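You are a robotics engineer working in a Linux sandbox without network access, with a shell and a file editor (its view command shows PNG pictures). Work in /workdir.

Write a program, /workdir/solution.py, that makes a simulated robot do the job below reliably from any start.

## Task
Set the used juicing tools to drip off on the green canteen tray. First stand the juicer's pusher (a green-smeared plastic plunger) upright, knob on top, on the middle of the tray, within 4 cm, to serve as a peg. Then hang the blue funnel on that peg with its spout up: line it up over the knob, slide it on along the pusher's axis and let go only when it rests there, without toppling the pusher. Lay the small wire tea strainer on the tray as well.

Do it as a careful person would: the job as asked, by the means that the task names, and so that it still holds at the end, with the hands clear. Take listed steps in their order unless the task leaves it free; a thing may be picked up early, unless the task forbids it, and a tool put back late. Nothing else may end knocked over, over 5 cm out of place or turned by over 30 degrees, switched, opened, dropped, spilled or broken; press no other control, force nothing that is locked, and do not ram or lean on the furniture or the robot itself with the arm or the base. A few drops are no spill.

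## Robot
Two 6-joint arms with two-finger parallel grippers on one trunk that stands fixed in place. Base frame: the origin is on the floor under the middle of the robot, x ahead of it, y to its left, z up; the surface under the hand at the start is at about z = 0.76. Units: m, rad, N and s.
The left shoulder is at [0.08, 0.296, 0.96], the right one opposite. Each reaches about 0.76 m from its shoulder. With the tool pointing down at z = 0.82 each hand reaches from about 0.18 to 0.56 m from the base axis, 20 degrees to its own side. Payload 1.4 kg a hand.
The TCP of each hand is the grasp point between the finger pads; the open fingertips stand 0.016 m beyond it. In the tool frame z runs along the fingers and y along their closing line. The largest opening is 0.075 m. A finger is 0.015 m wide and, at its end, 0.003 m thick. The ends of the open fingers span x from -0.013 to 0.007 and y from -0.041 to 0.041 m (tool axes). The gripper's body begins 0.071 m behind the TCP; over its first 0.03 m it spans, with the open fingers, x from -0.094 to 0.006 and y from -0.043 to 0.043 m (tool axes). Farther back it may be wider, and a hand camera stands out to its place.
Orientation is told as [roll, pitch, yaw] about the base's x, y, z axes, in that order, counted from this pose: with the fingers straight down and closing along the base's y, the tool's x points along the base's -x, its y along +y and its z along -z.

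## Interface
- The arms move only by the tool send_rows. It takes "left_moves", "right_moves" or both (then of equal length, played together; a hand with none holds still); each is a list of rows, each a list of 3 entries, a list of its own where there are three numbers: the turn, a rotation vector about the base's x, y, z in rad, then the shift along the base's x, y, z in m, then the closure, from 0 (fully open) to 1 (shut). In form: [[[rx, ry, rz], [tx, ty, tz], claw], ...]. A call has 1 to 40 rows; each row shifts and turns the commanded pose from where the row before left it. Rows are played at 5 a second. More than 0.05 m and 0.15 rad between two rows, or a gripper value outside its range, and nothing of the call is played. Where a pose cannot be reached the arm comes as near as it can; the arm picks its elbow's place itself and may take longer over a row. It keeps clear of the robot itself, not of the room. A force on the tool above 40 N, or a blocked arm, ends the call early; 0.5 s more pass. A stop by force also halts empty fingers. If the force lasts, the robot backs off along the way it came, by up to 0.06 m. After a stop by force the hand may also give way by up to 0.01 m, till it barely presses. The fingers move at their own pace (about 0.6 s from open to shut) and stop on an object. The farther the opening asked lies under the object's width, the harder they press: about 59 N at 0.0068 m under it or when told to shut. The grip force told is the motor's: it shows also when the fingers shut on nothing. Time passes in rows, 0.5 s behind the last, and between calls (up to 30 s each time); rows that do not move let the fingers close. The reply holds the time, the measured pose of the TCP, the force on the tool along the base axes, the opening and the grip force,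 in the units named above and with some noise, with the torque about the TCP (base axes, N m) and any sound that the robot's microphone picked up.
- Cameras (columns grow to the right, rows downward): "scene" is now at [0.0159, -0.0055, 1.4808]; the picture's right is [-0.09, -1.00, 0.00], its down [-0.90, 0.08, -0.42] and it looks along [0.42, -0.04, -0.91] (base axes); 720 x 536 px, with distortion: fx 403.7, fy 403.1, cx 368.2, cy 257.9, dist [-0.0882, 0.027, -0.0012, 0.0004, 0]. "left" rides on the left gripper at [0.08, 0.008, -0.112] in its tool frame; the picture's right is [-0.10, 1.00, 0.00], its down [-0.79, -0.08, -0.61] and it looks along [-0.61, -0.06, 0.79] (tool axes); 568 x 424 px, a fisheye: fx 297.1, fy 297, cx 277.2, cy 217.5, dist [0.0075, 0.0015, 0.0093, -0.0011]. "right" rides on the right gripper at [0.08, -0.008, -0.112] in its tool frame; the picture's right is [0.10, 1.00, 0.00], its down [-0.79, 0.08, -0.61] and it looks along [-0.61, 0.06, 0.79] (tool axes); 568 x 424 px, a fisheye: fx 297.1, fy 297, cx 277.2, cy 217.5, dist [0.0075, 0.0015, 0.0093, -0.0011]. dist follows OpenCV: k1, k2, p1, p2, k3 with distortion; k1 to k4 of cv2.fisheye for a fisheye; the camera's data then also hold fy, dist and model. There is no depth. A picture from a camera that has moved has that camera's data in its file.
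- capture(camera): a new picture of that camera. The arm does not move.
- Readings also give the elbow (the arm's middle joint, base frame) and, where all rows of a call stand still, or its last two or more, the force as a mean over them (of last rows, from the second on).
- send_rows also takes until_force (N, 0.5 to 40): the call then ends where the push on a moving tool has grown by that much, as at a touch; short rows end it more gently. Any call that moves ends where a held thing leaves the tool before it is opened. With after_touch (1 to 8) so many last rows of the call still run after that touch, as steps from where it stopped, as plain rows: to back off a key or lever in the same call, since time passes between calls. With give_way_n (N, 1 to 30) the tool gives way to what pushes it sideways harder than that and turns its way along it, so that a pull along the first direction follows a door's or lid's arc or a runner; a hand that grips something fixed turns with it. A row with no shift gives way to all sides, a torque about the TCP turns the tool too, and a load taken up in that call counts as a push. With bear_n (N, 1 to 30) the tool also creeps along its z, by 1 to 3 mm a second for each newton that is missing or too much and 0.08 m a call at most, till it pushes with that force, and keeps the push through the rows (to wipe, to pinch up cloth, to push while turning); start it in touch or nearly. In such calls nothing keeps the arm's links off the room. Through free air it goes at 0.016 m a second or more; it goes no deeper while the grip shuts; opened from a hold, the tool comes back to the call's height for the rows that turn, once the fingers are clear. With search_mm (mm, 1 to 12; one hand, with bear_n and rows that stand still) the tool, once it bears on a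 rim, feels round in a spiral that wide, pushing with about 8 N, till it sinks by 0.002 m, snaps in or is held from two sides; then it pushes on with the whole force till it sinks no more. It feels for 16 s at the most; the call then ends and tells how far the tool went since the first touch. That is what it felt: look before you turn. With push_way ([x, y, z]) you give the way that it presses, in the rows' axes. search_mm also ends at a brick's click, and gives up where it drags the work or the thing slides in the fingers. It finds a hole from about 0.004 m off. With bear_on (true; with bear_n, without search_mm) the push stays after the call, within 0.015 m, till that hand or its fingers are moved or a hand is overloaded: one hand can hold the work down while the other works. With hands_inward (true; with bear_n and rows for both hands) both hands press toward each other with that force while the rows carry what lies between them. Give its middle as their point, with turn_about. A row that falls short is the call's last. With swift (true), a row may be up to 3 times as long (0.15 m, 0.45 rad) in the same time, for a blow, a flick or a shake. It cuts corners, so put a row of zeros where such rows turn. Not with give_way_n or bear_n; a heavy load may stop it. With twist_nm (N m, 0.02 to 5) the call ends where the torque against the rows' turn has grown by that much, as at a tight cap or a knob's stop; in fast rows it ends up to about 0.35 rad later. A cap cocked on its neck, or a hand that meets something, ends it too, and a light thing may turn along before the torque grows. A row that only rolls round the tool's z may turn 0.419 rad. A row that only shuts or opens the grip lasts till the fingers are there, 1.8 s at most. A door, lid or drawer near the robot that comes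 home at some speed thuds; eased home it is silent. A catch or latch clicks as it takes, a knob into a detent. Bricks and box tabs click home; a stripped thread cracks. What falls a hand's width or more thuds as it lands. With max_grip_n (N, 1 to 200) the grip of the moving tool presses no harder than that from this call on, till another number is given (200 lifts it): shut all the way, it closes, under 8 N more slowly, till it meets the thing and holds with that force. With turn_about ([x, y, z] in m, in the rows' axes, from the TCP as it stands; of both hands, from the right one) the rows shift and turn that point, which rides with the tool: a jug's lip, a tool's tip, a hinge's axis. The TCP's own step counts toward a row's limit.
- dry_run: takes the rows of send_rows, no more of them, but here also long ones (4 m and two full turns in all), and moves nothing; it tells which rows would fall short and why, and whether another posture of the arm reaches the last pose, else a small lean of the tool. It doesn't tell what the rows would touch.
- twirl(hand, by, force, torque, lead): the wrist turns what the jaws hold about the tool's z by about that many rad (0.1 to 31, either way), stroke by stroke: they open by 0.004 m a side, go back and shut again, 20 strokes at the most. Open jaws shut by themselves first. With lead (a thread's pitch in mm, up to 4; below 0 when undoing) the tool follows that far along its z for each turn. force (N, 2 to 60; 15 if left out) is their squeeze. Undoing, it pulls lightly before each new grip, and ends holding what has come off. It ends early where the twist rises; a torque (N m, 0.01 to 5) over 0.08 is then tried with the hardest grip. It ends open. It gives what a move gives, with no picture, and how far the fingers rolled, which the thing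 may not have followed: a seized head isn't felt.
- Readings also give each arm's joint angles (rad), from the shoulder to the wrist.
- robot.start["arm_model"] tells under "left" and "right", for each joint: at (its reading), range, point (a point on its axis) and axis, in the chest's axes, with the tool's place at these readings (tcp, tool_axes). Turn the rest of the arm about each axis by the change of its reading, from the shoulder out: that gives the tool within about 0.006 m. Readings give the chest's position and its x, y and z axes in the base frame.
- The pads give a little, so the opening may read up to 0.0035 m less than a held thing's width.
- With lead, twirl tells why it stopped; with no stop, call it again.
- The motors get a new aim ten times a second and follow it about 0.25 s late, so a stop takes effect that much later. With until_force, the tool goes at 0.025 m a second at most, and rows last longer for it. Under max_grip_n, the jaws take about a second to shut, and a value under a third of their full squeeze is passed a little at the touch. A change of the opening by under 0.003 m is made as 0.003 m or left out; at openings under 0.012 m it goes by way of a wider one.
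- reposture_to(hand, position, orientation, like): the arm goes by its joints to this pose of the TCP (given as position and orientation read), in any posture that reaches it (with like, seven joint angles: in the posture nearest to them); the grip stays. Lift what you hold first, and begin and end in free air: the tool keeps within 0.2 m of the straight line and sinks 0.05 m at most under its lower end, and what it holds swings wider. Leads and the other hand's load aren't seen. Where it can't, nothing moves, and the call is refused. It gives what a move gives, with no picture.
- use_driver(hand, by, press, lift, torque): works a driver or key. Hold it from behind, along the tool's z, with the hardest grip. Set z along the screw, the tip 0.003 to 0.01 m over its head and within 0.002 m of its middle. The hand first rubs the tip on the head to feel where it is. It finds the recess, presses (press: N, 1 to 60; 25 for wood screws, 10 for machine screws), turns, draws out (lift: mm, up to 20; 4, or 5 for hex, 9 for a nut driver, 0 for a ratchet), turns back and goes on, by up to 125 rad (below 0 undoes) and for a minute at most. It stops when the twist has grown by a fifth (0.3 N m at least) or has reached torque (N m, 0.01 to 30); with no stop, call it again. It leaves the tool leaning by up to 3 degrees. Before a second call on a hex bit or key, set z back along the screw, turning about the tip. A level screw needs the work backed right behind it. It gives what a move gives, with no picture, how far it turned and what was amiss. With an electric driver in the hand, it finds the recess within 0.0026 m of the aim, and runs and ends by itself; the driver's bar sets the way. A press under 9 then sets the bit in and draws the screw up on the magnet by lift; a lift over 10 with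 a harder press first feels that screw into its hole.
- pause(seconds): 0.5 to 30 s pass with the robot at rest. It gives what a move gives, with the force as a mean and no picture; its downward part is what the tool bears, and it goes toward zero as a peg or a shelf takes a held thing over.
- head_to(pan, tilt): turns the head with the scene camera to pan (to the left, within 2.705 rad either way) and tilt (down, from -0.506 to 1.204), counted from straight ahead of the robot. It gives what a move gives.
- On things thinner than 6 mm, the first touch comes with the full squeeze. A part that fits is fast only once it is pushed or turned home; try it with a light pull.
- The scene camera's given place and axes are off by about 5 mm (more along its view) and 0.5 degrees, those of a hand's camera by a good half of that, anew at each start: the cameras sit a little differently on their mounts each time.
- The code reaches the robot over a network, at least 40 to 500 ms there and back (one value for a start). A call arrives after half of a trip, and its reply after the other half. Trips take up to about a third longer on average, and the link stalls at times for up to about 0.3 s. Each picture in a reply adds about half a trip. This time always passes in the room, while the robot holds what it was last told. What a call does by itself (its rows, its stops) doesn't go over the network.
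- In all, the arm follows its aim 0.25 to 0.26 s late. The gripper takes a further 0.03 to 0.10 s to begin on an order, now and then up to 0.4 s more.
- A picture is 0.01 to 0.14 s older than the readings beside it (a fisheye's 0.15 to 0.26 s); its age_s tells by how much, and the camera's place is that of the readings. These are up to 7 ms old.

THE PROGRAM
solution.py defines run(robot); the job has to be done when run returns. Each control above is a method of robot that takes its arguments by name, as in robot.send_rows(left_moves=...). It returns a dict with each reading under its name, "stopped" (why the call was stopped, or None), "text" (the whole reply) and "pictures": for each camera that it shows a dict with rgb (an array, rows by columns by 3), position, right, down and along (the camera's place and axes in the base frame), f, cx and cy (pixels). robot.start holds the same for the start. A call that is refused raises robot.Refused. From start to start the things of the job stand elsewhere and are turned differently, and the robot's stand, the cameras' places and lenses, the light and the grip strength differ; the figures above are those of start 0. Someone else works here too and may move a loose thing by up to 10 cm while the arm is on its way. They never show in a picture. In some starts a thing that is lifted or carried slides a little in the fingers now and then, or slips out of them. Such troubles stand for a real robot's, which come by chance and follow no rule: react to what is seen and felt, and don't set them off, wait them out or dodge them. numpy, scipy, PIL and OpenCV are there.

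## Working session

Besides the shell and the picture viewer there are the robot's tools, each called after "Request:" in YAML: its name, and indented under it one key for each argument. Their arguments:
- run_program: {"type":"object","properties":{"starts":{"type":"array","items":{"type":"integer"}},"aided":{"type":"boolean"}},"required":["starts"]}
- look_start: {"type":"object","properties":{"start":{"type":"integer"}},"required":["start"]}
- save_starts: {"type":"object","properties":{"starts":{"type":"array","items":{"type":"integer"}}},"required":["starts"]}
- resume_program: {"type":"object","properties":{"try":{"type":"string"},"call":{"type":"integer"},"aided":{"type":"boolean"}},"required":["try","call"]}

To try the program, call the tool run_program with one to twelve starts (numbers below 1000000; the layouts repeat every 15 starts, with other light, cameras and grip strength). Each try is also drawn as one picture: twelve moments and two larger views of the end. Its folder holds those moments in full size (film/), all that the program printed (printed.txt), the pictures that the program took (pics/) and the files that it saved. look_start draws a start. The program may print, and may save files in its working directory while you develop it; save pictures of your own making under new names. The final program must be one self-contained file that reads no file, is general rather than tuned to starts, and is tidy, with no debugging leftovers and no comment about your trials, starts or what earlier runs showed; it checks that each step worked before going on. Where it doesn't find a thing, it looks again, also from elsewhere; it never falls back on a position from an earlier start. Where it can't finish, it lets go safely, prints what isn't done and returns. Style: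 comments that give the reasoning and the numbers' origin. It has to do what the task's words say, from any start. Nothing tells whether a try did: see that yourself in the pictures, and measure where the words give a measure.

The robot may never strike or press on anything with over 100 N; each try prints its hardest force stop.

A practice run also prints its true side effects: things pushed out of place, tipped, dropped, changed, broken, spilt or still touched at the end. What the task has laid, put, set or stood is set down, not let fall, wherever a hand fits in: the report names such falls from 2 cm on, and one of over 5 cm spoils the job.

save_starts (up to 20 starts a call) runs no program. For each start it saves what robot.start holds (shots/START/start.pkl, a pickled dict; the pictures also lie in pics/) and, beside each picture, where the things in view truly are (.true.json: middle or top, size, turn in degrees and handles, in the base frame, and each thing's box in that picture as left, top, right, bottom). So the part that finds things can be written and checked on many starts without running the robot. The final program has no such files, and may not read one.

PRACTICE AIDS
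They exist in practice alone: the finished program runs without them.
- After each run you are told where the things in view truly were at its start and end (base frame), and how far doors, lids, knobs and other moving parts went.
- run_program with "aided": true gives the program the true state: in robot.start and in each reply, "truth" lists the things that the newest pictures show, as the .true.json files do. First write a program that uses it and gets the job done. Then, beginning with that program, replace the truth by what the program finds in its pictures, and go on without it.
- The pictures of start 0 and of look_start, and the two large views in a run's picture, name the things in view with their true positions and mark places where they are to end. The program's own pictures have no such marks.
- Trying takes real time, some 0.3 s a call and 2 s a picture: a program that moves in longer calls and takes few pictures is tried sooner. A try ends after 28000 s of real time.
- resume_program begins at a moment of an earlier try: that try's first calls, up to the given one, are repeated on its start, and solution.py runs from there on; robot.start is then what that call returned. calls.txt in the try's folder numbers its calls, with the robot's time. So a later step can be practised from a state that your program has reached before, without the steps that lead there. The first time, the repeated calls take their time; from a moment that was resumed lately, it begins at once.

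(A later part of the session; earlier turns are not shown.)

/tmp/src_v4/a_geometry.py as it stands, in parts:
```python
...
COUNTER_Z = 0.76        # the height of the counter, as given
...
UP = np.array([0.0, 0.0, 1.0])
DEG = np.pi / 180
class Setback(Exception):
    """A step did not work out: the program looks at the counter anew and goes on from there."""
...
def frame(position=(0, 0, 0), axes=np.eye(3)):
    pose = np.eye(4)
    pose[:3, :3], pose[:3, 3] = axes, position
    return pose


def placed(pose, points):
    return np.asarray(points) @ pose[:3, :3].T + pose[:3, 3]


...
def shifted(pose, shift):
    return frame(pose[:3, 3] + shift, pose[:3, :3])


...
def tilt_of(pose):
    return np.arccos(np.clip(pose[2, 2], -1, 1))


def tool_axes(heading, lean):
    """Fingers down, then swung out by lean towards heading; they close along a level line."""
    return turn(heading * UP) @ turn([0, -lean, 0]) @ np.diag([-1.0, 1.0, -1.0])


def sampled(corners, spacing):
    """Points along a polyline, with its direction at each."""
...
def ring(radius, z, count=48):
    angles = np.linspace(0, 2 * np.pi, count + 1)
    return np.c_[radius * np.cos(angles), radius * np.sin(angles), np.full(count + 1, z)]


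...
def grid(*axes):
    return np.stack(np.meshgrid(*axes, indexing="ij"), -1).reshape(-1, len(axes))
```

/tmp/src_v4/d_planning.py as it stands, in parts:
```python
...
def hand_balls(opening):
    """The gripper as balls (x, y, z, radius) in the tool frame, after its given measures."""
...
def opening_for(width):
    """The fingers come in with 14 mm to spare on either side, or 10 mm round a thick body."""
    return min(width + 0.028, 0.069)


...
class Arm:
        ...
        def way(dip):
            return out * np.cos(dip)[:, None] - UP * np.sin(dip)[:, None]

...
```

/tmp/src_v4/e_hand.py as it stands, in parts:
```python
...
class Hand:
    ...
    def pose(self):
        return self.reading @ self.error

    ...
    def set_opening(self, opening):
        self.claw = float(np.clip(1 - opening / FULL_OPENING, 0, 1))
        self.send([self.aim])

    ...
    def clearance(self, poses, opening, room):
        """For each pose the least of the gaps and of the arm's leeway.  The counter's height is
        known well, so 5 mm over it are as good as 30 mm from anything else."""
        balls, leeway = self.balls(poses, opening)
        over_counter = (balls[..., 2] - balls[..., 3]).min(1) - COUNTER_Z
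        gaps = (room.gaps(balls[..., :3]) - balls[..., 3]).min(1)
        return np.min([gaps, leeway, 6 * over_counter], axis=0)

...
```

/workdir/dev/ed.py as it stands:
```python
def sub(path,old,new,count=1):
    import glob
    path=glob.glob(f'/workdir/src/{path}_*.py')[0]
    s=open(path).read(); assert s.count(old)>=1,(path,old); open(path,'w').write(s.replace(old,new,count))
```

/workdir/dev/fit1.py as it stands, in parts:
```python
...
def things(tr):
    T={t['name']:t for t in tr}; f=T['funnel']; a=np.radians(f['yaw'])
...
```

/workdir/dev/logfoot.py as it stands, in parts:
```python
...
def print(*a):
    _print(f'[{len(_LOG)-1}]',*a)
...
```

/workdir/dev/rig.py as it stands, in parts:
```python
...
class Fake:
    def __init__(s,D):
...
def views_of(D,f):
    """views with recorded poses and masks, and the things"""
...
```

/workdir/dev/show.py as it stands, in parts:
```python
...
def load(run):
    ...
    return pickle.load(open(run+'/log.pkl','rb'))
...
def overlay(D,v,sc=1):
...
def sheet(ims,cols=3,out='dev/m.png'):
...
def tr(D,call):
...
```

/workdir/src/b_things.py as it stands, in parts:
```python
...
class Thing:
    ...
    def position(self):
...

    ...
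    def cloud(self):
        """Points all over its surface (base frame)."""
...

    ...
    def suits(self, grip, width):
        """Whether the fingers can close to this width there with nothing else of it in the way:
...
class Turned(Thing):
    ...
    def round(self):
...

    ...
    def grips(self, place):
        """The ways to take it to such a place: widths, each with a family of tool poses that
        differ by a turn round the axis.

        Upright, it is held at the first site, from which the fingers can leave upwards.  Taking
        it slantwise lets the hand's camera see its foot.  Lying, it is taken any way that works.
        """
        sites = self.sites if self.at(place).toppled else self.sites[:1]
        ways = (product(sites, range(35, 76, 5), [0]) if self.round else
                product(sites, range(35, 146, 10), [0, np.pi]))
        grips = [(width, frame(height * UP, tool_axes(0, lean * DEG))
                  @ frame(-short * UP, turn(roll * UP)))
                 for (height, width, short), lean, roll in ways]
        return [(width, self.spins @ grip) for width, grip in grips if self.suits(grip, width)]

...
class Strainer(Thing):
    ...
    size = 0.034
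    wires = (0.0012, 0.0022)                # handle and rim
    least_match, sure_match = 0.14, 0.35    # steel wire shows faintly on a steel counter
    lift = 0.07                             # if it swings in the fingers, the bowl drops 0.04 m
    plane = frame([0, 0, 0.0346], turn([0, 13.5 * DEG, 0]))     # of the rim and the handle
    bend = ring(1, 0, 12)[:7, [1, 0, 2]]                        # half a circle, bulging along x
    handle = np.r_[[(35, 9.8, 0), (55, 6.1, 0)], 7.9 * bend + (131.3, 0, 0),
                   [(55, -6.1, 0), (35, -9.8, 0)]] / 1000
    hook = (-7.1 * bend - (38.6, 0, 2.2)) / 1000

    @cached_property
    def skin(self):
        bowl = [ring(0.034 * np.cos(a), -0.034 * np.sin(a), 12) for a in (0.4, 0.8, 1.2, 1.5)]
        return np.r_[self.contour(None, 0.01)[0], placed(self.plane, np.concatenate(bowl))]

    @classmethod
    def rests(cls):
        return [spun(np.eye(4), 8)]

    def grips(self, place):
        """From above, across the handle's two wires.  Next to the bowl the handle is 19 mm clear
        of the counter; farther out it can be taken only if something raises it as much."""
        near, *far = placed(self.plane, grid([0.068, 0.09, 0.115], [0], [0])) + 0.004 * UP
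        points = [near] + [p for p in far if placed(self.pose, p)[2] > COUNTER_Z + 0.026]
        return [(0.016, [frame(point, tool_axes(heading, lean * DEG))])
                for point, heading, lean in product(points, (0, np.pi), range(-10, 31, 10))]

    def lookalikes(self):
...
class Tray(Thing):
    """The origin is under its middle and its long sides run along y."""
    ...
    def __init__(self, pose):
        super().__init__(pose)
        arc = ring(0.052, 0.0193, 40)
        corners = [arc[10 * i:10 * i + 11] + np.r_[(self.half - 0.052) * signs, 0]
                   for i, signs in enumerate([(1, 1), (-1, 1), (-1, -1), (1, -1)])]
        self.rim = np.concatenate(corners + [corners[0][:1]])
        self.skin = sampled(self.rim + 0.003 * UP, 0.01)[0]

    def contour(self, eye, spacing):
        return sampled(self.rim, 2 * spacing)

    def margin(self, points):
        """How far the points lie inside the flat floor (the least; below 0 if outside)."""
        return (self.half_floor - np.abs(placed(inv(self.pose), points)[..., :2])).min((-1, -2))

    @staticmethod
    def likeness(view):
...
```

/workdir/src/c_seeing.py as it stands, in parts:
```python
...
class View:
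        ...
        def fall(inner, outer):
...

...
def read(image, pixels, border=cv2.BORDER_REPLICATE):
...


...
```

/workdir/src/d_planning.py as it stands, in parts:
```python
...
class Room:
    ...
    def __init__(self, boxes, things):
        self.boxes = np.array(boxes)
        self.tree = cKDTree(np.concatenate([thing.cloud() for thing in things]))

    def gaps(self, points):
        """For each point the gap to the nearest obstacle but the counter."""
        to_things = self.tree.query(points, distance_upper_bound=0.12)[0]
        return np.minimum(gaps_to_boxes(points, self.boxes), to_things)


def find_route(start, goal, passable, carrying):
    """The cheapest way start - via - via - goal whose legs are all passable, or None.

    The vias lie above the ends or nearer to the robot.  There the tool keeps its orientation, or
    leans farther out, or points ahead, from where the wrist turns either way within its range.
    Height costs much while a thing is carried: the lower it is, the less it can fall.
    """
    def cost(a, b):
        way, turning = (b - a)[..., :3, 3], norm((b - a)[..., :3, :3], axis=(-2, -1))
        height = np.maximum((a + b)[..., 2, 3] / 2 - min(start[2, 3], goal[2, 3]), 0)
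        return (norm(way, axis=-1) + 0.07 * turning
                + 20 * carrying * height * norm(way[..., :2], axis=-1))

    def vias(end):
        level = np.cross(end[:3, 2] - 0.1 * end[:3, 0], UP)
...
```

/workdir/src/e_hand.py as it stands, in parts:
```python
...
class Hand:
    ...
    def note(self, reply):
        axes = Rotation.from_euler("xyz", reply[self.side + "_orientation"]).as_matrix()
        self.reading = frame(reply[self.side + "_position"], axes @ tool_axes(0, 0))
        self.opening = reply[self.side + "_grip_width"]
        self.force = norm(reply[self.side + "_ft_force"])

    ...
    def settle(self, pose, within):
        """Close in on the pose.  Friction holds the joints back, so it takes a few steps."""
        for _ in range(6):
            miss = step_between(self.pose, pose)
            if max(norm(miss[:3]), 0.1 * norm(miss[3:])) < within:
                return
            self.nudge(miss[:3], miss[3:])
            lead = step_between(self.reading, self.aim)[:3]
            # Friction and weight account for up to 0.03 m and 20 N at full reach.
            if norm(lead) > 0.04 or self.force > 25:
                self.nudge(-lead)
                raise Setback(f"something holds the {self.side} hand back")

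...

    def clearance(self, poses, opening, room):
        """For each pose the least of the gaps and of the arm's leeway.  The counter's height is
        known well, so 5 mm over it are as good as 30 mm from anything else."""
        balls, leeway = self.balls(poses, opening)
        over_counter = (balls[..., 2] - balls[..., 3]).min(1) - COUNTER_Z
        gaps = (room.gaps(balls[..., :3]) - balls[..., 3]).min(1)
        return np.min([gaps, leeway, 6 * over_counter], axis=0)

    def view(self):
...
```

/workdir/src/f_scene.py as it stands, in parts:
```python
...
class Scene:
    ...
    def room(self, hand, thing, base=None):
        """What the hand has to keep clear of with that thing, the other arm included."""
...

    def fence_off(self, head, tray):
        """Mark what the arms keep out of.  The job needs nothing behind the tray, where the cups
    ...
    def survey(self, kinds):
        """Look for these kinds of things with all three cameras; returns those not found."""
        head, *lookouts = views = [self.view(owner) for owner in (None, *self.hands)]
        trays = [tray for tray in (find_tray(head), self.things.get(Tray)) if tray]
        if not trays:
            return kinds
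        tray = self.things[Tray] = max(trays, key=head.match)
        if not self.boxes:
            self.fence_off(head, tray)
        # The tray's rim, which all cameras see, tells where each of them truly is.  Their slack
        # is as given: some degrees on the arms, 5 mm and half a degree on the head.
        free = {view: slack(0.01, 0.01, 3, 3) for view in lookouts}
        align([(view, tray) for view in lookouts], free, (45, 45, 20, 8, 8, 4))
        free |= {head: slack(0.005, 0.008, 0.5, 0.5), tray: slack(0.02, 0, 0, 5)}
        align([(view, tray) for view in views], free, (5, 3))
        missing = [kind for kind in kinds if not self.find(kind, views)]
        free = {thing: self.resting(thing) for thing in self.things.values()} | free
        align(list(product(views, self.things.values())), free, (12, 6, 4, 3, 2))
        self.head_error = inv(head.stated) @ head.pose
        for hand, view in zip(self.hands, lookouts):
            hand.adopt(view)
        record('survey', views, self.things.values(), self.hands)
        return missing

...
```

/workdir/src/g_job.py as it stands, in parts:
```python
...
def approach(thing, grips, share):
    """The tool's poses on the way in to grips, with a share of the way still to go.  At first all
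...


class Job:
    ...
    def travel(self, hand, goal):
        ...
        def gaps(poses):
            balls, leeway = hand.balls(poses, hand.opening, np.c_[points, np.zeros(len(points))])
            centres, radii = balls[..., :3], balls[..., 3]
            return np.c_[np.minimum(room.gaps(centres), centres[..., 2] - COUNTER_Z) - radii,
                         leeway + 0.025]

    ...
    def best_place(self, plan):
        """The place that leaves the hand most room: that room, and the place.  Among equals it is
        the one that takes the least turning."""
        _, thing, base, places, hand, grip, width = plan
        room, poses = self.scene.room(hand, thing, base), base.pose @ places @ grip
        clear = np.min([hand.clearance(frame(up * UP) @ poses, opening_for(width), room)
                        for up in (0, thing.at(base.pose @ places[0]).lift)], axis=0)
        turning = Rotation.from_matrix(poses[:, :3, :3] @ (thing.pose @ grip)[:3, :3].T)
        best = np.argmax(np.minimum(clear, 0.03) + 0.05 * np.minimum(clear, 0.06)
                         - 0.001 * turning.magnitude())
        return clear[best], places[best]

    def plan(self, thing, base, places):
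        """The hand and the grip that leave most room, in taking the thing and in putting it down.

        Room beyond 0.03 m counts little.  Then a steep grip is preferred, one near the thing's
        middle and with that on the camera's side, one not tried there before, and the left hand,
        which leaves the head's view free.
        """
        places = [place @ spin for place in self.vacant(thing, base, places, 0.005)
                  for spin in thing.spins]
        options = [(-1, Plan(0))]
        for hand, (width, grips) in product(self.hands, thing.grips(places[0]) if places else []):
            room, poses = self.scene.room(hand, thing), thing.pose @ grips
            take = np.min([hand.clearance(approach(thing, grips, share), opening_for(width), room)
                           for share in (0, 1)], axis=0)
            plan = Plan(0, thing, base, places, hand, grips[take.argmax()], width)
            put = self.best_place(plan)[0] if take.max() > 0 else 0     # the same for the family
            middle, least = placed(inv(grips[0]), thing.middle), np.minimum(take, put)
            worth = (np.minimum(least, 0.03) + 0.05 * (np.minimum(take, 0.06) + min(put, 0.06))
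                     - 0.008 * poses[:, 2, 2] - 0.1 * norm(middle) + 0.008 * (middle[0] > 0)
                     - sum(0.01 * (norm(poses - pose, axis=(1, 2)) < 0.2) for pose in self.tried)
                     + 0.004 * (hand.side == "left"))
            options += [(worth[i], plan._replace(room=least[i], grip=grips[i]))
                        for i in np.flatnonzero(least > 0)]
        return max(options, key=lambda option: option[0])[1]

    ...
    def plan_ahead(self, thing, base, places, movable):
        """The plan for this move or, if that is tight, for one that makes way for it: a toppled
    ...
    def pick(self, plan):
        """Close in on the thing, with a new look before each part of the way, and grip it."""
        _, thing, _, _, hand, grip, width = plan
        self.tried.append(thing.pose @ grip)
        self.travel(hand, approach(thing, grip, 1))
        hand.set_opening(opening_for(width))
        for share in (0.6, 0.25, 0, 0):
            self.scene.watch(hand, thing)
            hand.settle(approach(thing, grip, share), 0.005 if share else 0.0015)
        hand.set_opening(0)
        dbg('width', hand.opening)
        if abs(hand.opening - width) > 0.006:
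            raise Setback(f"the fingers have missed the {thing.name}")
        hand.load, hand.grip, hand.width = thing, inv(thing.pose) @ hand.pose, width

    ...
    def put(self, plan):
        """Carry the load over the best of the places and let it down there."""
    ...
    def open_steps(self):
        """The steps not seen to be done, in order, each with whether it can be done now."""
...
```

View /workdir/dev/m.png

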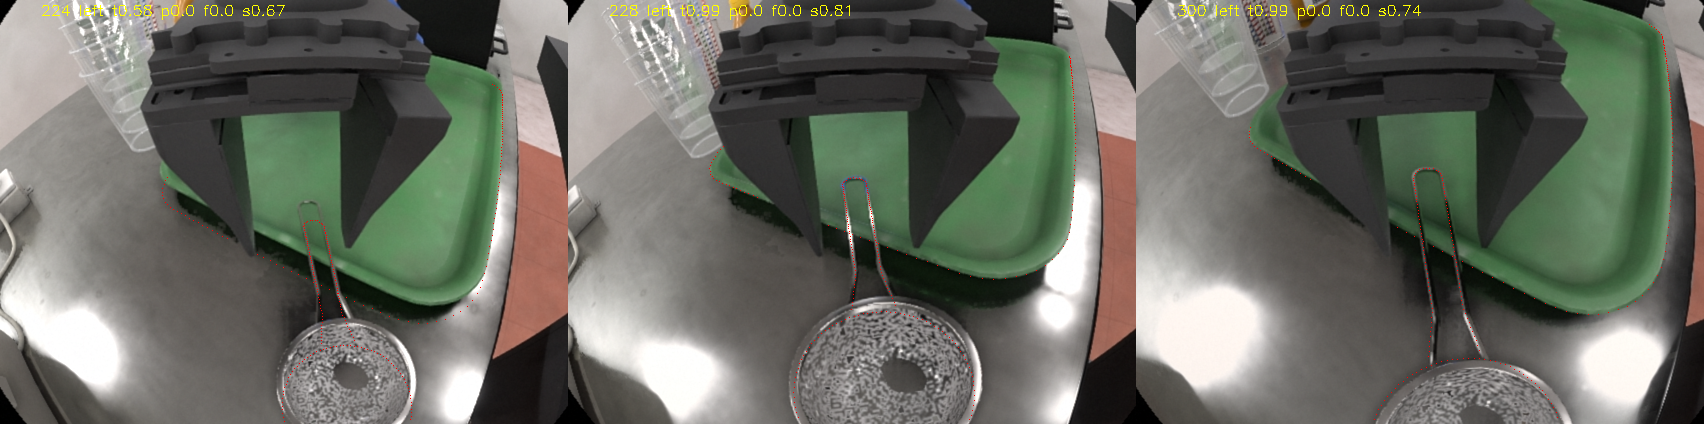

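```bash
cd /workdir && python3 dev/show.py runs/011_start59 ev 120 284 | cut -c1-150 | grep "FIT\|detour\|plan\|match" | grep -v "^1[3-6]" ; python3 - <<'EOF'
import sys
sys.argv=['x']
exec(open('/workdir/dev/show.py').read().split("if __name__=='__main__':\n    D=load")[0])
D=load('runs/011_start59'); F=D['fits']
s=[f for f in F if f['tag']=='survey' and f['call']>195]; w=[f for f in F if f['tag'].startswith('watch') and f['call']>195]
E=load('runs/011_start61'); e=[f for f in E['fits'] if f['tag']=='survey' and f['call']>230][0]
print(tr(D,205)['strainer'], tr(E,236)['strainer'])
sheet([overlay(D,s[0]['views'][0]),overlay(D,w[0]['views'][0]),overlay(D,w[-1]['views'][0]),overlay(E,e['views'][0]),overlay(E,e['views'][1]),overlay(D,s[0]['views'][2])])
EOF
```

```text
126 FIT20 survey p[8, -8, 0] s[13, -8, 0] f[-50, -21, 105] sup t0.97 p0.93 s0.75 f0.98 | t0.99 p0.9 s0.62 f0.73 | t0.99 p0.92 s0.69 f0.86
126 detour funnel [0.012 0.    0.005 0.012 0.016 0.02  0.    0.    0.012 0.012 0.014 0.004
170 FIT26 survey p[14, -15, 0] s[20, -14, 0] f[-44, -28, 105] sup t0.91 p0.95 s0.73 f0.98 | t0.98 p0.94 s0.67 f0.7 | t1.0 p0.93 s0.79 f0.96
170 detour funnel [0.    0.013 0.016 0.    0.022 0.02  0.    0.012 0.    0.016 0.    0.
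176 FIT27 survey p[13, -19, 0] s[20, -17, 0] f[-46, -32, 106] sup t0.89 p0.94 s0.85 f0.98 | t0.99 p0.87 s0.69 f0.56 | t1.0 p0.93 s0.66 f0.96
176 plan left strainer 0.029 site [0.066 0.    0.023] lean 10 z [ 0.01 -0.17 -0.98] x [ 0.04 -0.98  0.17] 108
179 FIT28 watch strainer p[13, -19, 0] s[18, 6, 0] f[-46, -32, 106] sup s0.87
179 match 0.63 shift 0.023
181 FIT29 watch strainer p[13, -19, 0] s[20, 8, 0] f[-46, -32, 106] sup s0.79
181 match 0.57 shift 0.003
183 FIT30 watch strainer p[13, -19, 0] s[22, 7, 0] f[-46, -32, 106] sup s0.82
183 match 0.69 shift 0.003
187 FIT31 watch strainer p[13, -19, 0] s[23, 7, 0] f[-46, -32, 106] sup s0.86
187 match 0.65 shift 0.001
200 FIT32 survey p[17, -16, 0] f[-41, -29, 105] s[21, -15, 10] sup t0.89 p0.93 f0.98 s0.74 | t0.98 p0.93 f0.69 s0.55 | t1.0 p0.94 f0.95 s0.68
200 plan left strainer 0.032 site [0.066 0.    0.023] lean 10 z [-0.05 -0.2  -0.98] x [ 0.22  0.95 -0.2 ] 108
203 FIT33 watch strainer p[17, -16, 0] f[-41, -29, 105] s[4, -14, 3] sup t0.94 f0.34 s0.36
203 match 0.23 shift 0.019
211 FIT34 survey p[14, -21, 0] f[-45, -34, 106] s[17, -22, 11] sup t0.9 p0.95 f0.97 s0.7 | t1.0 p0.89 f0.65 s0.54 | t0.98 p0.94 f0.96 s0.74
211 plan left strainer 0.024 site [0.066 0.    0.023] lean 0 z [-0.05 -0.01 -1.  ] x [ 0.23  0.97 -0.03] 108
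214 FIT35 watch strainer p[14, -21, 0] f[-45, -34, 106] s[14, -2, 4] sup t0.83 f0.14 s0.26
214 match 0.14 shift 0.021
224 FIT36 survey t[22, -14, 0] p[23, -14, 0] f[-35, -28, 104] s[26, -7, 8] sup t0.93 p0.25 f0.36 s0.69 | t0.96 p0.91 f0.68 s0.61 | t0.96 p0.92 f0.93 s
232 FIT37 survey p[20, -20, 0] f[-38, -33, 105] s[24, -18, 10] sup t0.89 p0.94 f0.98 s0.67 | t1.0 p0.89 f0.77 s0.44 | t1.0 p0.96 f0.97 s0.59
232 plan left strainer 0.026 site [0.066 0.    0.023] lean 10 z [ 0.    0.23 -0.97] x [0.17 0.96 0.23] 108
235 FIT38 watch strainer p[20, -20, 0] f[-38, -33, 105] s[26, 8, 11] sup t0.79 f0.26 s0.28
235 match 0.16 shift 0.027
243 FIT39 survey p[17, -26, 0] f[-41, -40, 106] s[22, -26, 11] sup t0.92 p0.96 f0.98 s0.69 | t0.93 p0.91 f0.62 s0.57 | t1.0 p0.95 f0.95 s0.73
243 plan left strainer 0.029 site [0.066 0.    0.023] lean 0 z [-0.07 -0.01 -1.  ] x [ 0.23  0.97 -0.02] 108
246 FIT40 watch strainer p[17, -26, 0] f[-41, -40, 106] s[21, -24, 9] sup t0.82 f0.11 s0.04
246 match 0.01 shift 0.003
256 FIT41 survey t[26, -16, 0] p[27, -17, 0] f[-31, -31, 104] s[29, -15, 11] sup t0.92 p0.15 f0.41 s0.67 | t0.96 p0.92 f0.67 s0.68 | t0.95 p0.96 f0.94
256 plan left strainer 0.027 site [0.066 0.    0.023] lean 10 z [-0.05  0.21 -0.98] x [0.2  0.96 0.19] 108
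259 FIT42 watch strainer t[26, -16, 0] p[27, -17, 0] f[-31, -31, 104] s[25, -22, 10] sup t0.49 f0.04 s0.05
259 match 0.03 shift 0.008
269 FIT43 survey p[24, -24, 0] f[-34, -37, 105] s[26, -25, 11] sup t0.9 p0.95 f0.98 s0.73 | t0.99 p0.89 f0.82 s0.59 | t0.99 p0.97 f0.94 s0.71
269 plan right strainer 0.033 site [0.088 0.    0.018] lean 30 z [ 0.04  0.45 -0.89] x [-0.23 -0.86 -0.45] 108
272 FIT44 watch strainer p[24, -24, 0] f[-34, -37, 105] s[31, -22, 0] sup t0.55 s0.69
272 match 0.43 shift 0.013
284 FIT45 survey p[19, -30, 0] f[-39, -44, 106] s[23, -29, 15] sup t0.97 p0.94 f0.98 s0.69 | t0.99 p0.9 f0.62 s0.61 | t0.99 p0.96 f0.93 s0.65
{'name': 'tea strainer', 'centre': [0.207, 0.271, 0.783], 'size': [0.184, 0.065, 0.047], 'yaw': 79.0, 'tilt': 4, 'foot_top_z': [0.754, 0.811], 'handles': [[0.199, 0.232, 0.772]]} {'name': 'tea strainer', 'centre': [0.38, 0.114, 0.793], 'size': [0.184, 0.065, 0.047], 'yaw': -109.0, 'tilt': 79, 'foot_top_z': [0.754, 0.832], 'handles': [[0.384, 0.155, 0.79]]}
```

View /workdir/dev/m.png

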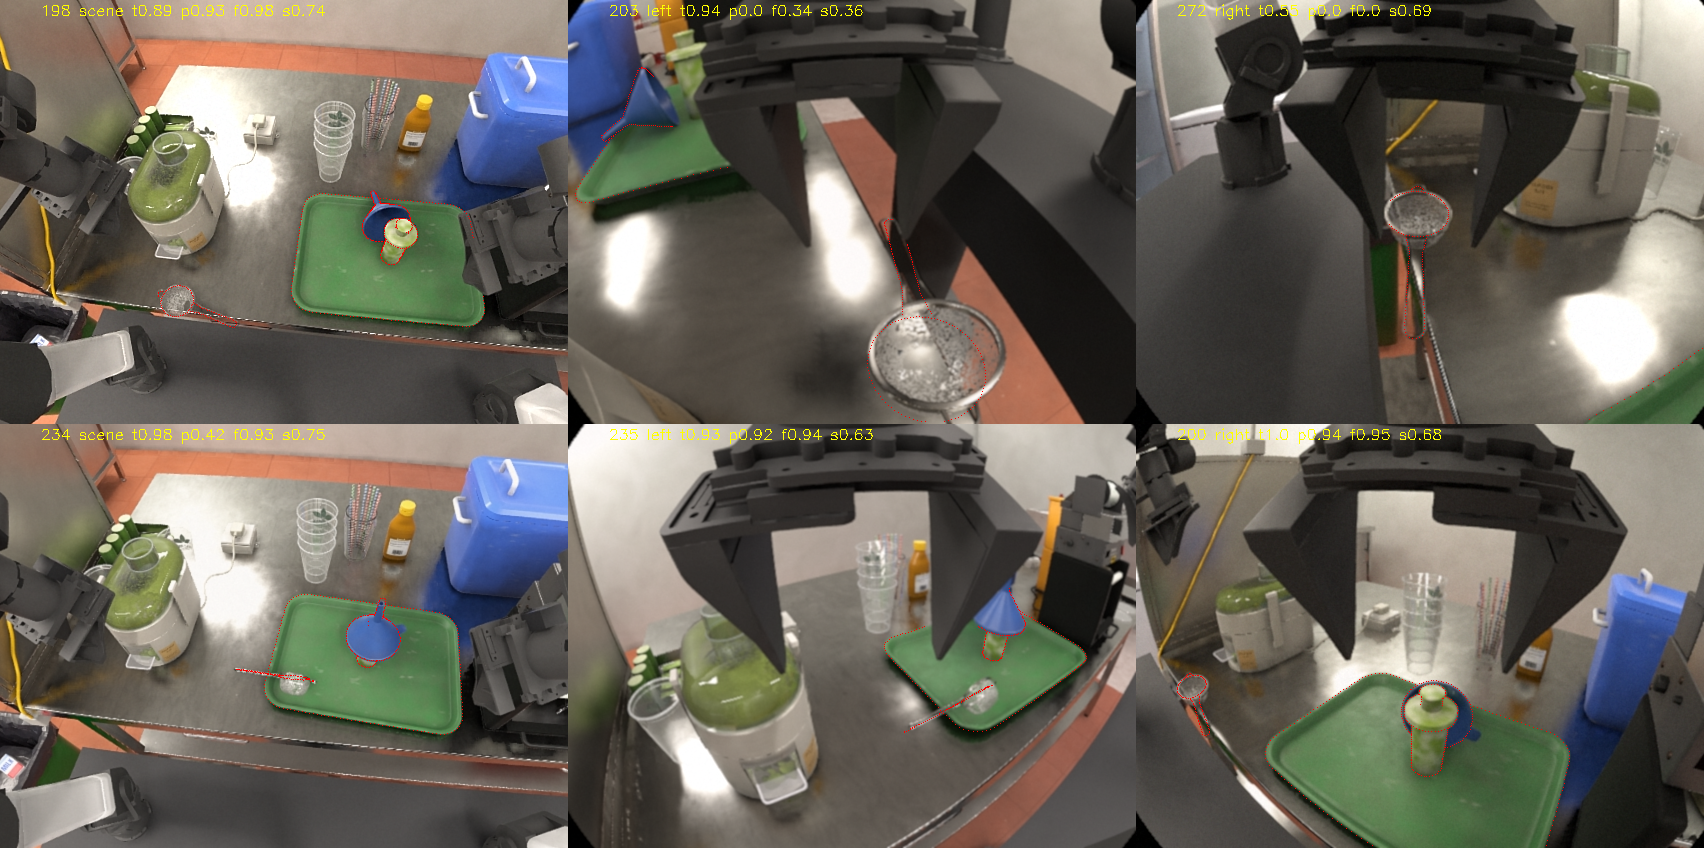

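```bash
cd /workdir && python3 dev/show.py runs/011_start59 ev 188 194 | cut -c1-200; cat > dev/fz.py <<'EOF'
exec(open('dev/show.py').read().split("if __name__=='__main__':\n    D=load")[0])
fz=[];fa=[];n_settle=[]
for run in sorted(g for a in sys.argv[1:] for g in glob.glob(a)):
    D=load(run)
    low=set()
    for c,t in D['ev']:
        if t.startswith('lowered'): low|=set(range(c-6,c+7))
    for i,(n,kw,r) in enumerate(D['log']):
        if n=='send_rows' and i not in low:
            s='left' if 'left_moves' in kw else 'right'; f=r[s+'_ft_force']
            fz.append((f[2],norm(f),run[5:],i,kw[s+'_moves'][0][2]))
    for c,t in D['ev']:
        if t.startswith('width'):
            k=c-1
            while D['log'][k][0]=='send_rows': k-=1
            s='left' if 'left_moves' in D['log'][c][1] else 'right'
            if c-1-k>=6: n_settle.append((run[5:],c,(1e3*np.sum([x[1] for x in D['log'][c-1][1][s+'_moves']],0)).round(1).tolist(),D['log'][c-1][2][s+'_ft_force']))
            fa.append(c-1-k)
z=np.array([f[0] for f in fz]); print(len(z),np.percentile(z,[1,50,90,99,99.9]))
seen={}
for f in fz:
    if f[0]>6: seen.setdefault(f[2],[]).append((f[3],f[0]))
for k,v in seen.items(): print(k,v[:14])
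print(np.bincount(fa)); [print(x) for x in n_settle]
EOF
python3 dev/fz.py 'runs/008*' 'runs/009*' 'runs/010*' | cut -c1-220
```

```text
188 width 0.0171
190 in hand 0.77 width 0.0171 slid [-1. -0.  0.] [1. 1. 0.]
190 place 0.035 [-0.015  0.135  0.004 -0.    -0.    -2.356]
190 route [[0.2, 0.271, 0.879], [0.292, -0.02, 0.857], [0.342, -0.07, 0.857]] 0.028 0.03
3159 [-3.6    0.2    1.9    6.9   28.621]
008_start28 [(185, 6.7), (186, 6.6), (187, 6.2)]
008_start29 [(162, 6.7), (163, 6.9), (166, 12.7), (167, 16.1), (168, 22.1), (169, 25.2), (170, 26.6), (171, 28.1), (172, 25.2)]
008_start33 [(165, 6.3), (166, 6.5), (167, 6.9)]
009_start40 [(125, 11.2), (126, 16.5), (127, 23.5), (128, 29.6), (129, 32.3), (162, 10.0), (163, 16.9), (164, 22.2), (165, 28.2), (166, 33.3), (203, 16.6), (204, 28.7)]
009_start42 [(148, 7.3)]
009_start46 [(54, 6.1), (55, 7.9)]
010_start49 [(263, 7.0), (264, 8.6), (265, 11.0), (266, 11.3), (268, 12.2), (269, 12.8), (270, 13.6), (271, 13.6), (272, 7.6), (273, 8.5)]
[33 18 19 15 14  7 11]
('008_start29', 32, [1.3, -0.1, 2.8], [-1.2, -0.6, -2.1])
('008_start29', 172, [-0.0, -1.8, -1.4], [-0.8, -6.3, 28.1])
('009_start37', 91, [-0.8, -1.1, -2.3], [-0.5, 0.6, 0.6])
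('010_start49', 24, [0.8, -0.6, 2.5], [0.7, 0.6, -0.3])
('010_start50', 26, [0.5, -0.2, 1.4], [4.6, -0.2, -2.2])
('010_start50', 112, [0.7, 0.3, 1.6], [1.2, -0.7, -2.0])
('010_start51', 247, [0.4, 0.4, 1.5], [0.3, -0.7, -2.0])
('010_start51', 430, [-0.9, 1.1, -1.5], [-1.6, 1.7, -0.5])
('010_start52', 212, [0.0, 0.3, -1.5], [2.1, 1.7, 0.1])
('010_start52', 287, [0.3, 0.9, 2.4], [1.6, 3.8, -1.8])
('010_start53', 24, [2.5, -1.3, 4.8], [-2.2, 1.5, -1.7])
```

```bash
cd /workdir && cat > dev/edge.py <<'EOF'
exec(open('dev/show.py').read().split("if __name__=='__main__':\n    D=load")[0])
n=0
for run in sorted(g for a in sys.argv[1:] for g in glob.glob(a)):
    D=load(run); ex=tr(D,0)['tray']['centre'][0]-.19; ev=D['ev']
    for i,(c,t) in enumerate(ev):
        if t.startswith('plan'): name=t.split()[2]; side=t.split()[1]
        if t.startswith('route') and ev[i-1][1].startswith('place'):
            n+=1; R=np.array(eval(t[6:t.index(']]')+2])); k=c
            while D['log'][k][0]!='send_rows': k-=1
            p=np.array(D['log'][k][2][side+'_position'])
            if R[:,0].min()-ex<.06 and R[:,0].min()<p[0]-.02: print(run[5:],name,'start',(p-[ex,0,.76]).round(2).tolist(),(R-[ex,0,.76]).round(2).tolist())
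print(n)
EOF
python3 dev/edge.py 'runs/008*' 'runs/009*' 'runs/01*' | cut -c1-220; cat dev/rig.py | head -40; cat dev/t7.py
```

```text
008_start31 0.027 start [0.05, 0.34, 0.06] [[0.01, 0.29, 0.06], [0.06, 0.1, 0.09], [0.17, 0.05, 0.06]]
008_start32 0.023 start [0.07, 0.22, 0.07] [[0.01, 0.16, 0.06], [0.08, 0.0, 0.09], [0.13, -0.05, 0.06]]
008_start36 0.035 start [0.03, 0.39, 0.06] [[-0.01, 0.35, 0.06], [0.06, 0.09, 0.09], [0.17, 0.04, 0.06]]
010_start51 strainer start [0.03, 0.39, 0.09] [[-0.01, 0.34, 0.09], [0.18, 0.05, 0.09], [0.18, 0.05, 0.09]]
010_start54 funnel start [0.17, -0.02, 0.07] [[0.06, 0.02, 0.14], [0.01, -0.21, 0.14], [0.12, -0.26, 0.07]]
011_start58 strainer start [0.05, 0.23, 0.1] [[0.02, 0.17, 0.1], [0.16, -0.01, 0.1], [0.16, -0.01, 0.1]]
011_start59 strainer start [0.03, 0.31, 0.09] [[0.0, 0.27, 0.12], [0.09, -0.02, 0.1], [0.14, -0.07, 0.1]]
011_start60 funnel start [0.09, -0.0, 0.06] [[0.05, -0.01, 0.13], [0.15, -0.11, 0.3], [0.2, -0.16, 0.27]]
011_start61 strainer start [0.05, 0.33, 0.09] [[0.0, 0.29, 0.09], [0.2, 0.04, 0.1], [0.2, 0.04, 0.1]]
155
"""offline rig: rebuilds views of recorded fits"""
import pickle,sys,glob,time
exec(open('dev/show.py').read().split("if __name__=='__main__':\n    D=load")[0])
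for f in sorted(glob.glob('src/[d-z]_*.py')): exec(open(f).read())
def dbg(*a): pass
def record(*a): pass
class Fake:
    def __init__(s,D):
        s.D=D; s.start=dict(D['log'][0][2]); s.start['pictures']={k:pic(D,0,k)[1] for k in s.start['pictures']}; s.calls={}
    def at(s,f):
        s.calls={pic(s.D,v['call'])[0]:v['call'] for v in f['views']}
    def capture(s,camera):
        return dict(pictures={camera:pic(s.D,s.calls[camera])[1]})
KIND={'pusher':Pusher,'funnel':Funnel,'strainer':Strainer,'tray':Tray}
def opening(D,call,side):
    while side+'_grip_width' not in D['log'][call][2]: call-=1
    return D['log'][call][2][side+'_grip_width']
def views_of(D,f):
    """views with recorded poses and masks, and the things"""
    job=Job(Fake(D)); job.robot.at(f); job.things.update({KIND[n]:KIND[n](p) for n,p in f['things'].items()}); out={}
    for h in job.hands:
        pose,h.reading,h.aim=f['hands'][h.side]; h.error=inv(h.reading)@pose; h.opening=opening(D,f['call'],h.side)
    for v in f['views']:
        k,p=pic(D,v['call']); V=View(p); V.pose=v['pose']; V.call=v['call']
        out[k]=job.scene.prepare(V,next((h for h in job.hands if h.side==k),None))
    return job,out
exec(open('dev/rig.py').read())
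def dbg(*a):
    if '-v' in sys.argv or a[0]!='evidence': print('   ',*a)
Fake.Refused=Exception
for run in sorted(glob.glob('runs/'+sys.argv[1])):
    k=int(sys.argv[2]) if len(sys.argv)>2 and sys.argv[2].isdigit() else 0
    D=load(run); j0,V0=views_of(D,D['fits'][0]); j0.scene.fence_off(V0['scene'],j0.things[Tray])
    f=D['fits'][k]; job,V=views_of(D,f); job.things.clear(); job.scene.boxes=j0.scene.boxes
    for h in job.hands: h.error=np.eye(4); h.calibrate()
    t0=time.time(); miss=job.scene.survey([Funnel,Pusher,Strainer]); T=truthposes(D['log'][f['call']][2]['truth'])
    print(run,miss,' '.join(f"{t.name[0]}{(1e3*(t.position-T[t.name][:3,3])).round(0)}" for t in job.things.values() if t.name in T),round(time.time()-t0,1))
    def mv(thing,base,places):
        plan=job.plan_ahead(thing,base,places,[o for o in job.things.values() if type(o) is not Tray]); thing,hand=plan.thing,plan.hand
        if hand: dbg('plan', hand.side, thing.name, round(plan.room, 3), 'site', plan.grip[:3, 3].round(3), 'lean', round(np.arccos(-plan.grip[2, 2]) / DEG), 'z', (thing.pose @ plan.grip)[:3, 2].round(2), 'x', (thing.pose @ plan.grip)[:3, 0].round(2), len(plan.places))
        else: print('   no plan')
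    job.move=mv
    for s in(job.stand_pusher,job.hang_funnel,job.lay_strainer):
        t0=time.time()
        try: s(); print('      ',round(time.time()-t0,1),'s')
        except (KeyError,Setback) as e: print('   !!',repr(e))
        if s==job.stand_pusher: job.things[Pusher].pose=frame([*job.things[Tray].position[:2],.764])
        if s==job.hang_funnel: job.things[Funnel].pose=frame([*job.things[Tray].position[:2],.764+.0875])
```

```bash
cd /workdir && cp -r src /tmp/src_v5 && python3 - <<'EOF'
exec(open('/workdir/dev/ed.py').read())
# A anchor
sub('f','''        """Look for these kinds of things with all three cameras; returns those not found."""
''','''        """Look for these kinds of things with all three cameras; returns those not found."""
        self.head_error = np.eye(4)     # carried on from fit to fit, the whole frame would drift
''')
# B tray
sub('b','''        super().__init__(pose)
        arc = ring(0.052, 0.0193, 40)
        corners = [arc[10 * i:10 * i + 11] + np.r_[(self.half - 0.052) * signs, 0]
                   for i, signs in enumerate([(1, 1), (-1, 1), (-1, -1), (1, -1)])]
        self.rim = np.concatenate(corners + [corners[0][:1]])
        self.skin = sampled(self.rim + 0.003 * UP, 0.01)[0]

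    def contour(self, eye, spacing):
        return sampled(self.rim, 2 * spacing)
''','''        super().__init__(pose)
        # The rim is a flat lip and a sloping wall.
        self.skin = np.concatenate([sampled(self.loop(inset, z), 0.008)[0] for inset, z in
                                    [(0, 0.0223), (0.009, 0.0223), (0.02, 0.013)]])

    def loop(self, inset, z):
        """A line all round, this far in from the edge, whose corners have a radius of 52 mm."""
        arc = ring(0.052 - inset, z, 40)
        corners = [arc[10 * i:10 * i + 11] + np.r_[(self.half - 0.052) * signs, 0]
                   for i, signs in enumerate([(1, 1), (-1, 1), (-1, -1), (1, -1)])]
        return np.concatenate(corners + [corners[0][:1]])

    def contour(self, eye, spacing):
        return sampled(self.loop(0, 0.0193), 2 * spacing)
''')
sub('d','''        self.tree = cKDTree(np.concatenate([thing.cloud() for thing in things]))

    def gaps(self, points):
        """For each point the gap to the nearest obstacle but the counter."""
''','''        self.tree = cKDTree(np.concatenate([thing.cloud() for thing in things]))
        self.tray = next(thing for thing in things if type(thing) is Tray)

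    def heights(self, points):
        """For each point its height over the counter or the tray's floor."""
        on_tray = self.tray.margin(points[..., None, :]) > -0.01
        return points[..., 2] - COUNTER_Z - Tray.floor * on_tray

    def gaps(self, points):
        """For each point the gap to the nearest obstacle but the counter and the tray's floor."""
''')
sub('g','''np.minimum(room.gaps(centres), centres[..., 2] - COUNTER_Z) - radii,''','''np.minimum(room.gaps(centres), room.heights(centres)) - radii,''')
# C sweep
sub('e','''    def clearance(self, poses, opening, room):
        """For each pose the least of the gaps and of the arm's leeway.  The counter's height is
        known well, so 5 mm over it are as good as 30 mm from anything else."""
        balls, leeway = self.balls(poses, opening)
        over_counter = (balls[..., 2] - balls[..., 3]).min(1) - COUNTER_Z
        gaps = (room.gaps(balls[..., :3]) - balls[..., 3]).min(1)
        return np.min([gaps, leeway, 6 * over_counter], axis=0)
''','''    def clearance(self, poses, width, room):
        """For each pose the least of the arm's leeway and of the gaps, also on the fingertips'
        way as they close to this width.  The counter's height is known well, so 5 mm over it
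        are as good as 30 mm from anything else."""
        wide = opening_for(width)
        closing = np.r_[hand_balls((wide + width) / 2), hand_balls(width)]
        balls, leeway = self.balls(poses, wide, closing[closing[:, 2] > -0.01])
        centres, radii = balls[..., :3], balls[..., 3]
        gaps = np.minimum(room.gaps(centres) - radii, 6 * (room.heights(centres) - radii))
        return np.minimum(gaps.min(1), leeway)
''')
sub('g','hand.clearance(frame(up * UP) @ poses, opening_for(width), room)','hand.clearance(frame(up * UP) @ poses, width, room)')
sub('g','hand.clearance(approach(thing, grips, share), opening_for(width), room)','hand.clearance(approach(thing, grips, share), width, room)')
# D grips
sub('b','''        """The ways to take it to such a place: widths, each with a family of tool poses that
        differ by a turn round the axis.
''','''        """The ways to take it to such a place.  Each is a family of tool poses that differ by a
        turn round the axis, the width there, and a flaw: how much room it is worth to avoid it.
''')
sub('b','''        return [(width, self.spins @ grip) for width, grip in grips if self.suits(grip, width)]''',
'''        return [(self.spins @ grip, width, 0) for width, grip in grips if self.suits(grip, width)]''')
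sub('b','''        """From above, across the handle's two wires.  Next to the bowl the handle is 19 mm clear
        of the counter; farther out it can be taken only if something raises it as much."""
        near, *far = placed(self.plane, grid([0.068, 0.09, 0.115], [0], [0])) + 0.004 * UP
        points = [near] + [p for p in far if placed(self.pose, p)[2] > COUNTER_Z + 0.026]
        return [(0.016, [frame(point, tool_axes(heading, lean * DEG))])
                for point, heading, lean in product(points, (0, np.pi), range(-10, 31, 10))]
''','''        """From above, across the handle's two wires."""
        grips = [(frame(placed(self.plane, [along, 0, 0]) + (0.016 - depth) * UP,
                        tool_axes(heading, lean * DEG)), flaw)
                 for (along, depth, flaw), heading, lean
                 in product(self.sites, (0, np.pi), range(-10, 31, 10))]
        return [([grip], 0.017, flaw) for grip, flaw in grips if self.suits(grip, 0.019)]
''')
sub('b','''    hook = (-7.1 * bend - (38.6, 0, 2.2)) / 1000
''','''    hook = (-7.1 * bend - (38.6, 0, 2.2)) / 1000
    # Where to grip: how far from the bowl's middle, how deep the fingertips reach past the
    # wires, and the flaw.  At the first site the wires are parallel and 19 mm clear of the
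    # counter.  The others hold less well, but keep off the tray's rim if it lies across that.
    sites = [(0.068, 0.012, 0), (0.053, 0.012, 0.008), (0.068, 0.007, 0.012),
             (0.053, 0.007, 0.016), (0.09, 0.007, 0.014), (0.115, 0.007, 0.016)]
''')
sub('g','''        for hand, (width, grips) in product(self.hands, thing.grips(places[0]) if places else []):
''','''        ways = thing.grips(places[0]) if places else []
        for hand, (grips, width, flaw) in product(self.hands, ways):
''')
sub('g','''                     + 0.004 * (hand.side == "left"))''','''                     + 0.004 * (hand.side == "left") - flaw)''')
# E contact
sub('e','''        self.force = norm(reply[self.side + "_ft_force"])''','''        self.force = reply[self.side + "_ft_force"]''')
sub('e','''            # Friction and weight account for up to 0.03 m and 20 N at full reach.
            if norm(lead) > 0.04 or self.force > 25:''','''            # Friction and weight account for up to 0.03 m and 20 N at full reach, 7 N upwards.
            if norm(lead) > 0.04 or norm(self.force) > 25 or self.force[2] > 10:''')
sub('g','''        hand.set_opening(0)
        dbg('width', hand.opening)''','''        if norm((hand.pose - thing.pose @ grip)[:3, 3]) > 0.006:    # more than friction leaves
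            raise Setback(f"the {hand.side} hand does not get to the {thing.name}")
        hand.set_opening(0)
        dbg('width', hand.opening)''')
# F edge
sub('d','''    Height costs much while a thing is carried: the lower it is, the less it can fall.
''','''    While a thing is carried, height costs much, and so does a swerve towards the counter's
    front edge: the thing should not fall far if it slips.
''')
sub('d','''        height = np.maximum((a + b)[..., 2, 3] / 2 - min(start[2, 3], goal[2, 3]), 0)
        return (norm(way, axis=-1) + 0.07 * turning
                + 20 * carrying * height * norm(way[..., :2], axis=-1))
''','''        beyond = ((a + b) / 2 - np.minimum(start, goal))[..., :3, 3]
        risk = np.maximum(beyond[..., 2], 0) + 3 * np.maximum(-beyond[..., 0], 0)
        return (norm(way, axis=-1) + 0.07 * turning
                + 20 * carrying * risk * norm(way[..., :2], axis=-1))
''')
EOF
cat > dev/t18.py <<'EOF'
"""t18.py run:call ... : plan for the step that follows the survey at this call, and the carrying route"""
exec(open('dev/rig.py').read())
def dbg(*a):
    if a[0] in('route','place'): print('     ',*a)
Fake.Refused=Exception
for a in sys.argv[1:]:
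    run,call=a.split(':'); D=load(run); j0,V0=views_of(D,D['fits'][0]); j0.scene.fence_off(V0['scene'],j0.things[Tray])
    S=[f for f in D['fits'] if f['tag']=='survey']
    f=[f for f in S if f['call']>=int(call)][0] if int(call) else [f for f in S if any(c==f['call'] and t.startswith('plan') and 'strainer' in t for c,t in D['ev'])][0]
    job,V=views_of(D,f); job.scene.boxes=j0.scene.boxes; t0=time.time()
    if tilt_of(job.things[Strainer].pose)>.01: job.scene.fallen.add(Strainer)
    def mv(thing,base,places):
        plan=job.plan_ahead(thing,base,places,[o for o in job.things.values() if type(o) is not Tray]); thing,hand=plan.thing,plan.hand
        was=[t[:62] for c,t in D['ev'] if c==f['call'] and t.startswith('plan')]
        if not hand: return print(a,'no plan; was',was)
        print(a,hand.side,thing.name,round(plan.room,3),plan.grip[:3,3].round(3),'lean',round(np.arccos(-plan.grip[2,2])/DEG),f'{time.time()-t0:.0f}s was',was)
        if '-r' in os.environ.get('O',''):
            thing.pose=shifted(thing.pose,thing.lift*UP); hand.reading=thing.pose@plan.grip@inv(hand.error); hand.load=thing; hand.grip=plan.grip; hand.opening=plan.width
            hand.go=lambda r:None; job.descend=lambda *a:None; print('      start',hand.pose[:3,3].round(3),'edge',(job.things[Tray].position[0]-.19).round(3)); job.put(plan)
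    job.move=mv; import os
    next(s for s,p in job.open_steps().items() if p)()
EOF
python3 dev/t18.py 011_start60:221 011_start60:243 011_start60:285 011_start57:304 011_start57:330 011_start57:379 011_start57:437 011_start61:33 011_start61:231 011_start57:121 011_start59:121 010_start49:248; O=-r python3 dev/t18.py 011_start59:0 011_start61:0 011_start58:0 010_start51:0 | cut -c1-170
```

```text
011_start60:221 left strainer 0.001 [0.052 0.    0.026] lean 0 3s was ['plan left strainer 0.001 site [0.066 0.    0.023] lean 0 z [ 0']
011_start60:243 left strainer 0.001 [0.052 0.    0.026] lean 0 3s was ['plan left strainer 0.001 site [0.066 0.    0.023] lean 10 z [ ']
011_start60:285 left strainer 0.004 [0.052 0.    0.026] lean 10 4s was ['plan left strainer 0.006 site [0.088 0.    0.018] lean 10 z [ ']
011_start57:304 right strainer 0.001 [0.066 0.    0.023] lean 20 2s was ['plan right strainer 0.001 site [0.066 0.    0.023] lean 20 z [']
011_start57:330 right strainer 0.004 [0.088 0.    0.023] lean 20 2s was ['plan right strainer 0.001 site [0.066 0.    0.023] lean 30 z [']
011_start57:379 left strainer 0.002 [0.088 0.    0.023] lean 30 1s was []
011_start57:437 left strainer 0.003 [0.112 0.    0.017] lean 30 1s was ['plan left strainer 0.011 site [0.066 0.    0.023] lean 30 z [ ']
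011_start61:33 left pusher 0.0 [0.   0.   0.14] lean 105 19s was ['plan left pusher 0.007 site [-0.005  0.006  0.019] lean 95 z [']
011_start61:231 no plan; was []
011_start57:121 left funnel 0.013 [-0.006  0.001  0.094] lean 85 11s was ['plan left funnel 0.024 site [-0.006  0.001  0.094] lean 85 z [']
011_start59:121 no plan; was []
010_start49:248 left strainer 0.026 [0.066 0.    0.023] lean 10 2s was ['plan left strainer 0.029 site [0.088 0.    0.018] lean 20 z [ ']
011_start59:0 no plan; was ['plan left strainer 0.029 site [0.066 0.    0.023] lean 10 z [ ']
011_start61:0 left strainer 0.019 [0.066 0.    0.023] lean 0 3s was ['plan left strainer 0.021 site [0.066 0.    0.023] lean 0 z [ 0']
      start [0.296 0.327 0.853] edge 0.263
      place 0.021 [-0.075  0.105  0.004  0.     0.     0.524]
      route [[0.246, 0.277, 0.853], [0.447, 0.045, 0.857], [0.447, 0.045, 0.857]] 0.016 0.03
011_start58:0 left strainer 0.021 [0.066 0.    0.023] lean 0 3s was ['plan left strainer 0.031 site [0.066 0.    0.023] lean 10 z [ ']
      start [0.29  0.219 0.853] edge 0.239
      place 0.021 [-0.075  0.105  0.004  0.     0.     0.524]
      route [[0.29, 0.169, 0.853], [0.411, -0.013, 0.857], [0.411, -0.013, 0.857]] 0.018 0.03
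010_start51:0 left strainer 0.022 [0.066 0.    0.023] lean 10 3s was ['plan left strainer 0.032 site [0.066 0.    0.023] lean 20 z [ ']
      start [0.33  0.377 0.853] edge 0.296
      place 0.022 [-0.075  0.105  0.004  0.     0.     0.524]
      route [[0.33, 0.327, 0.853], [0.359, 0.09, 0.857], [0.469, 0.04, 0.857]] 0.025 0.03
```

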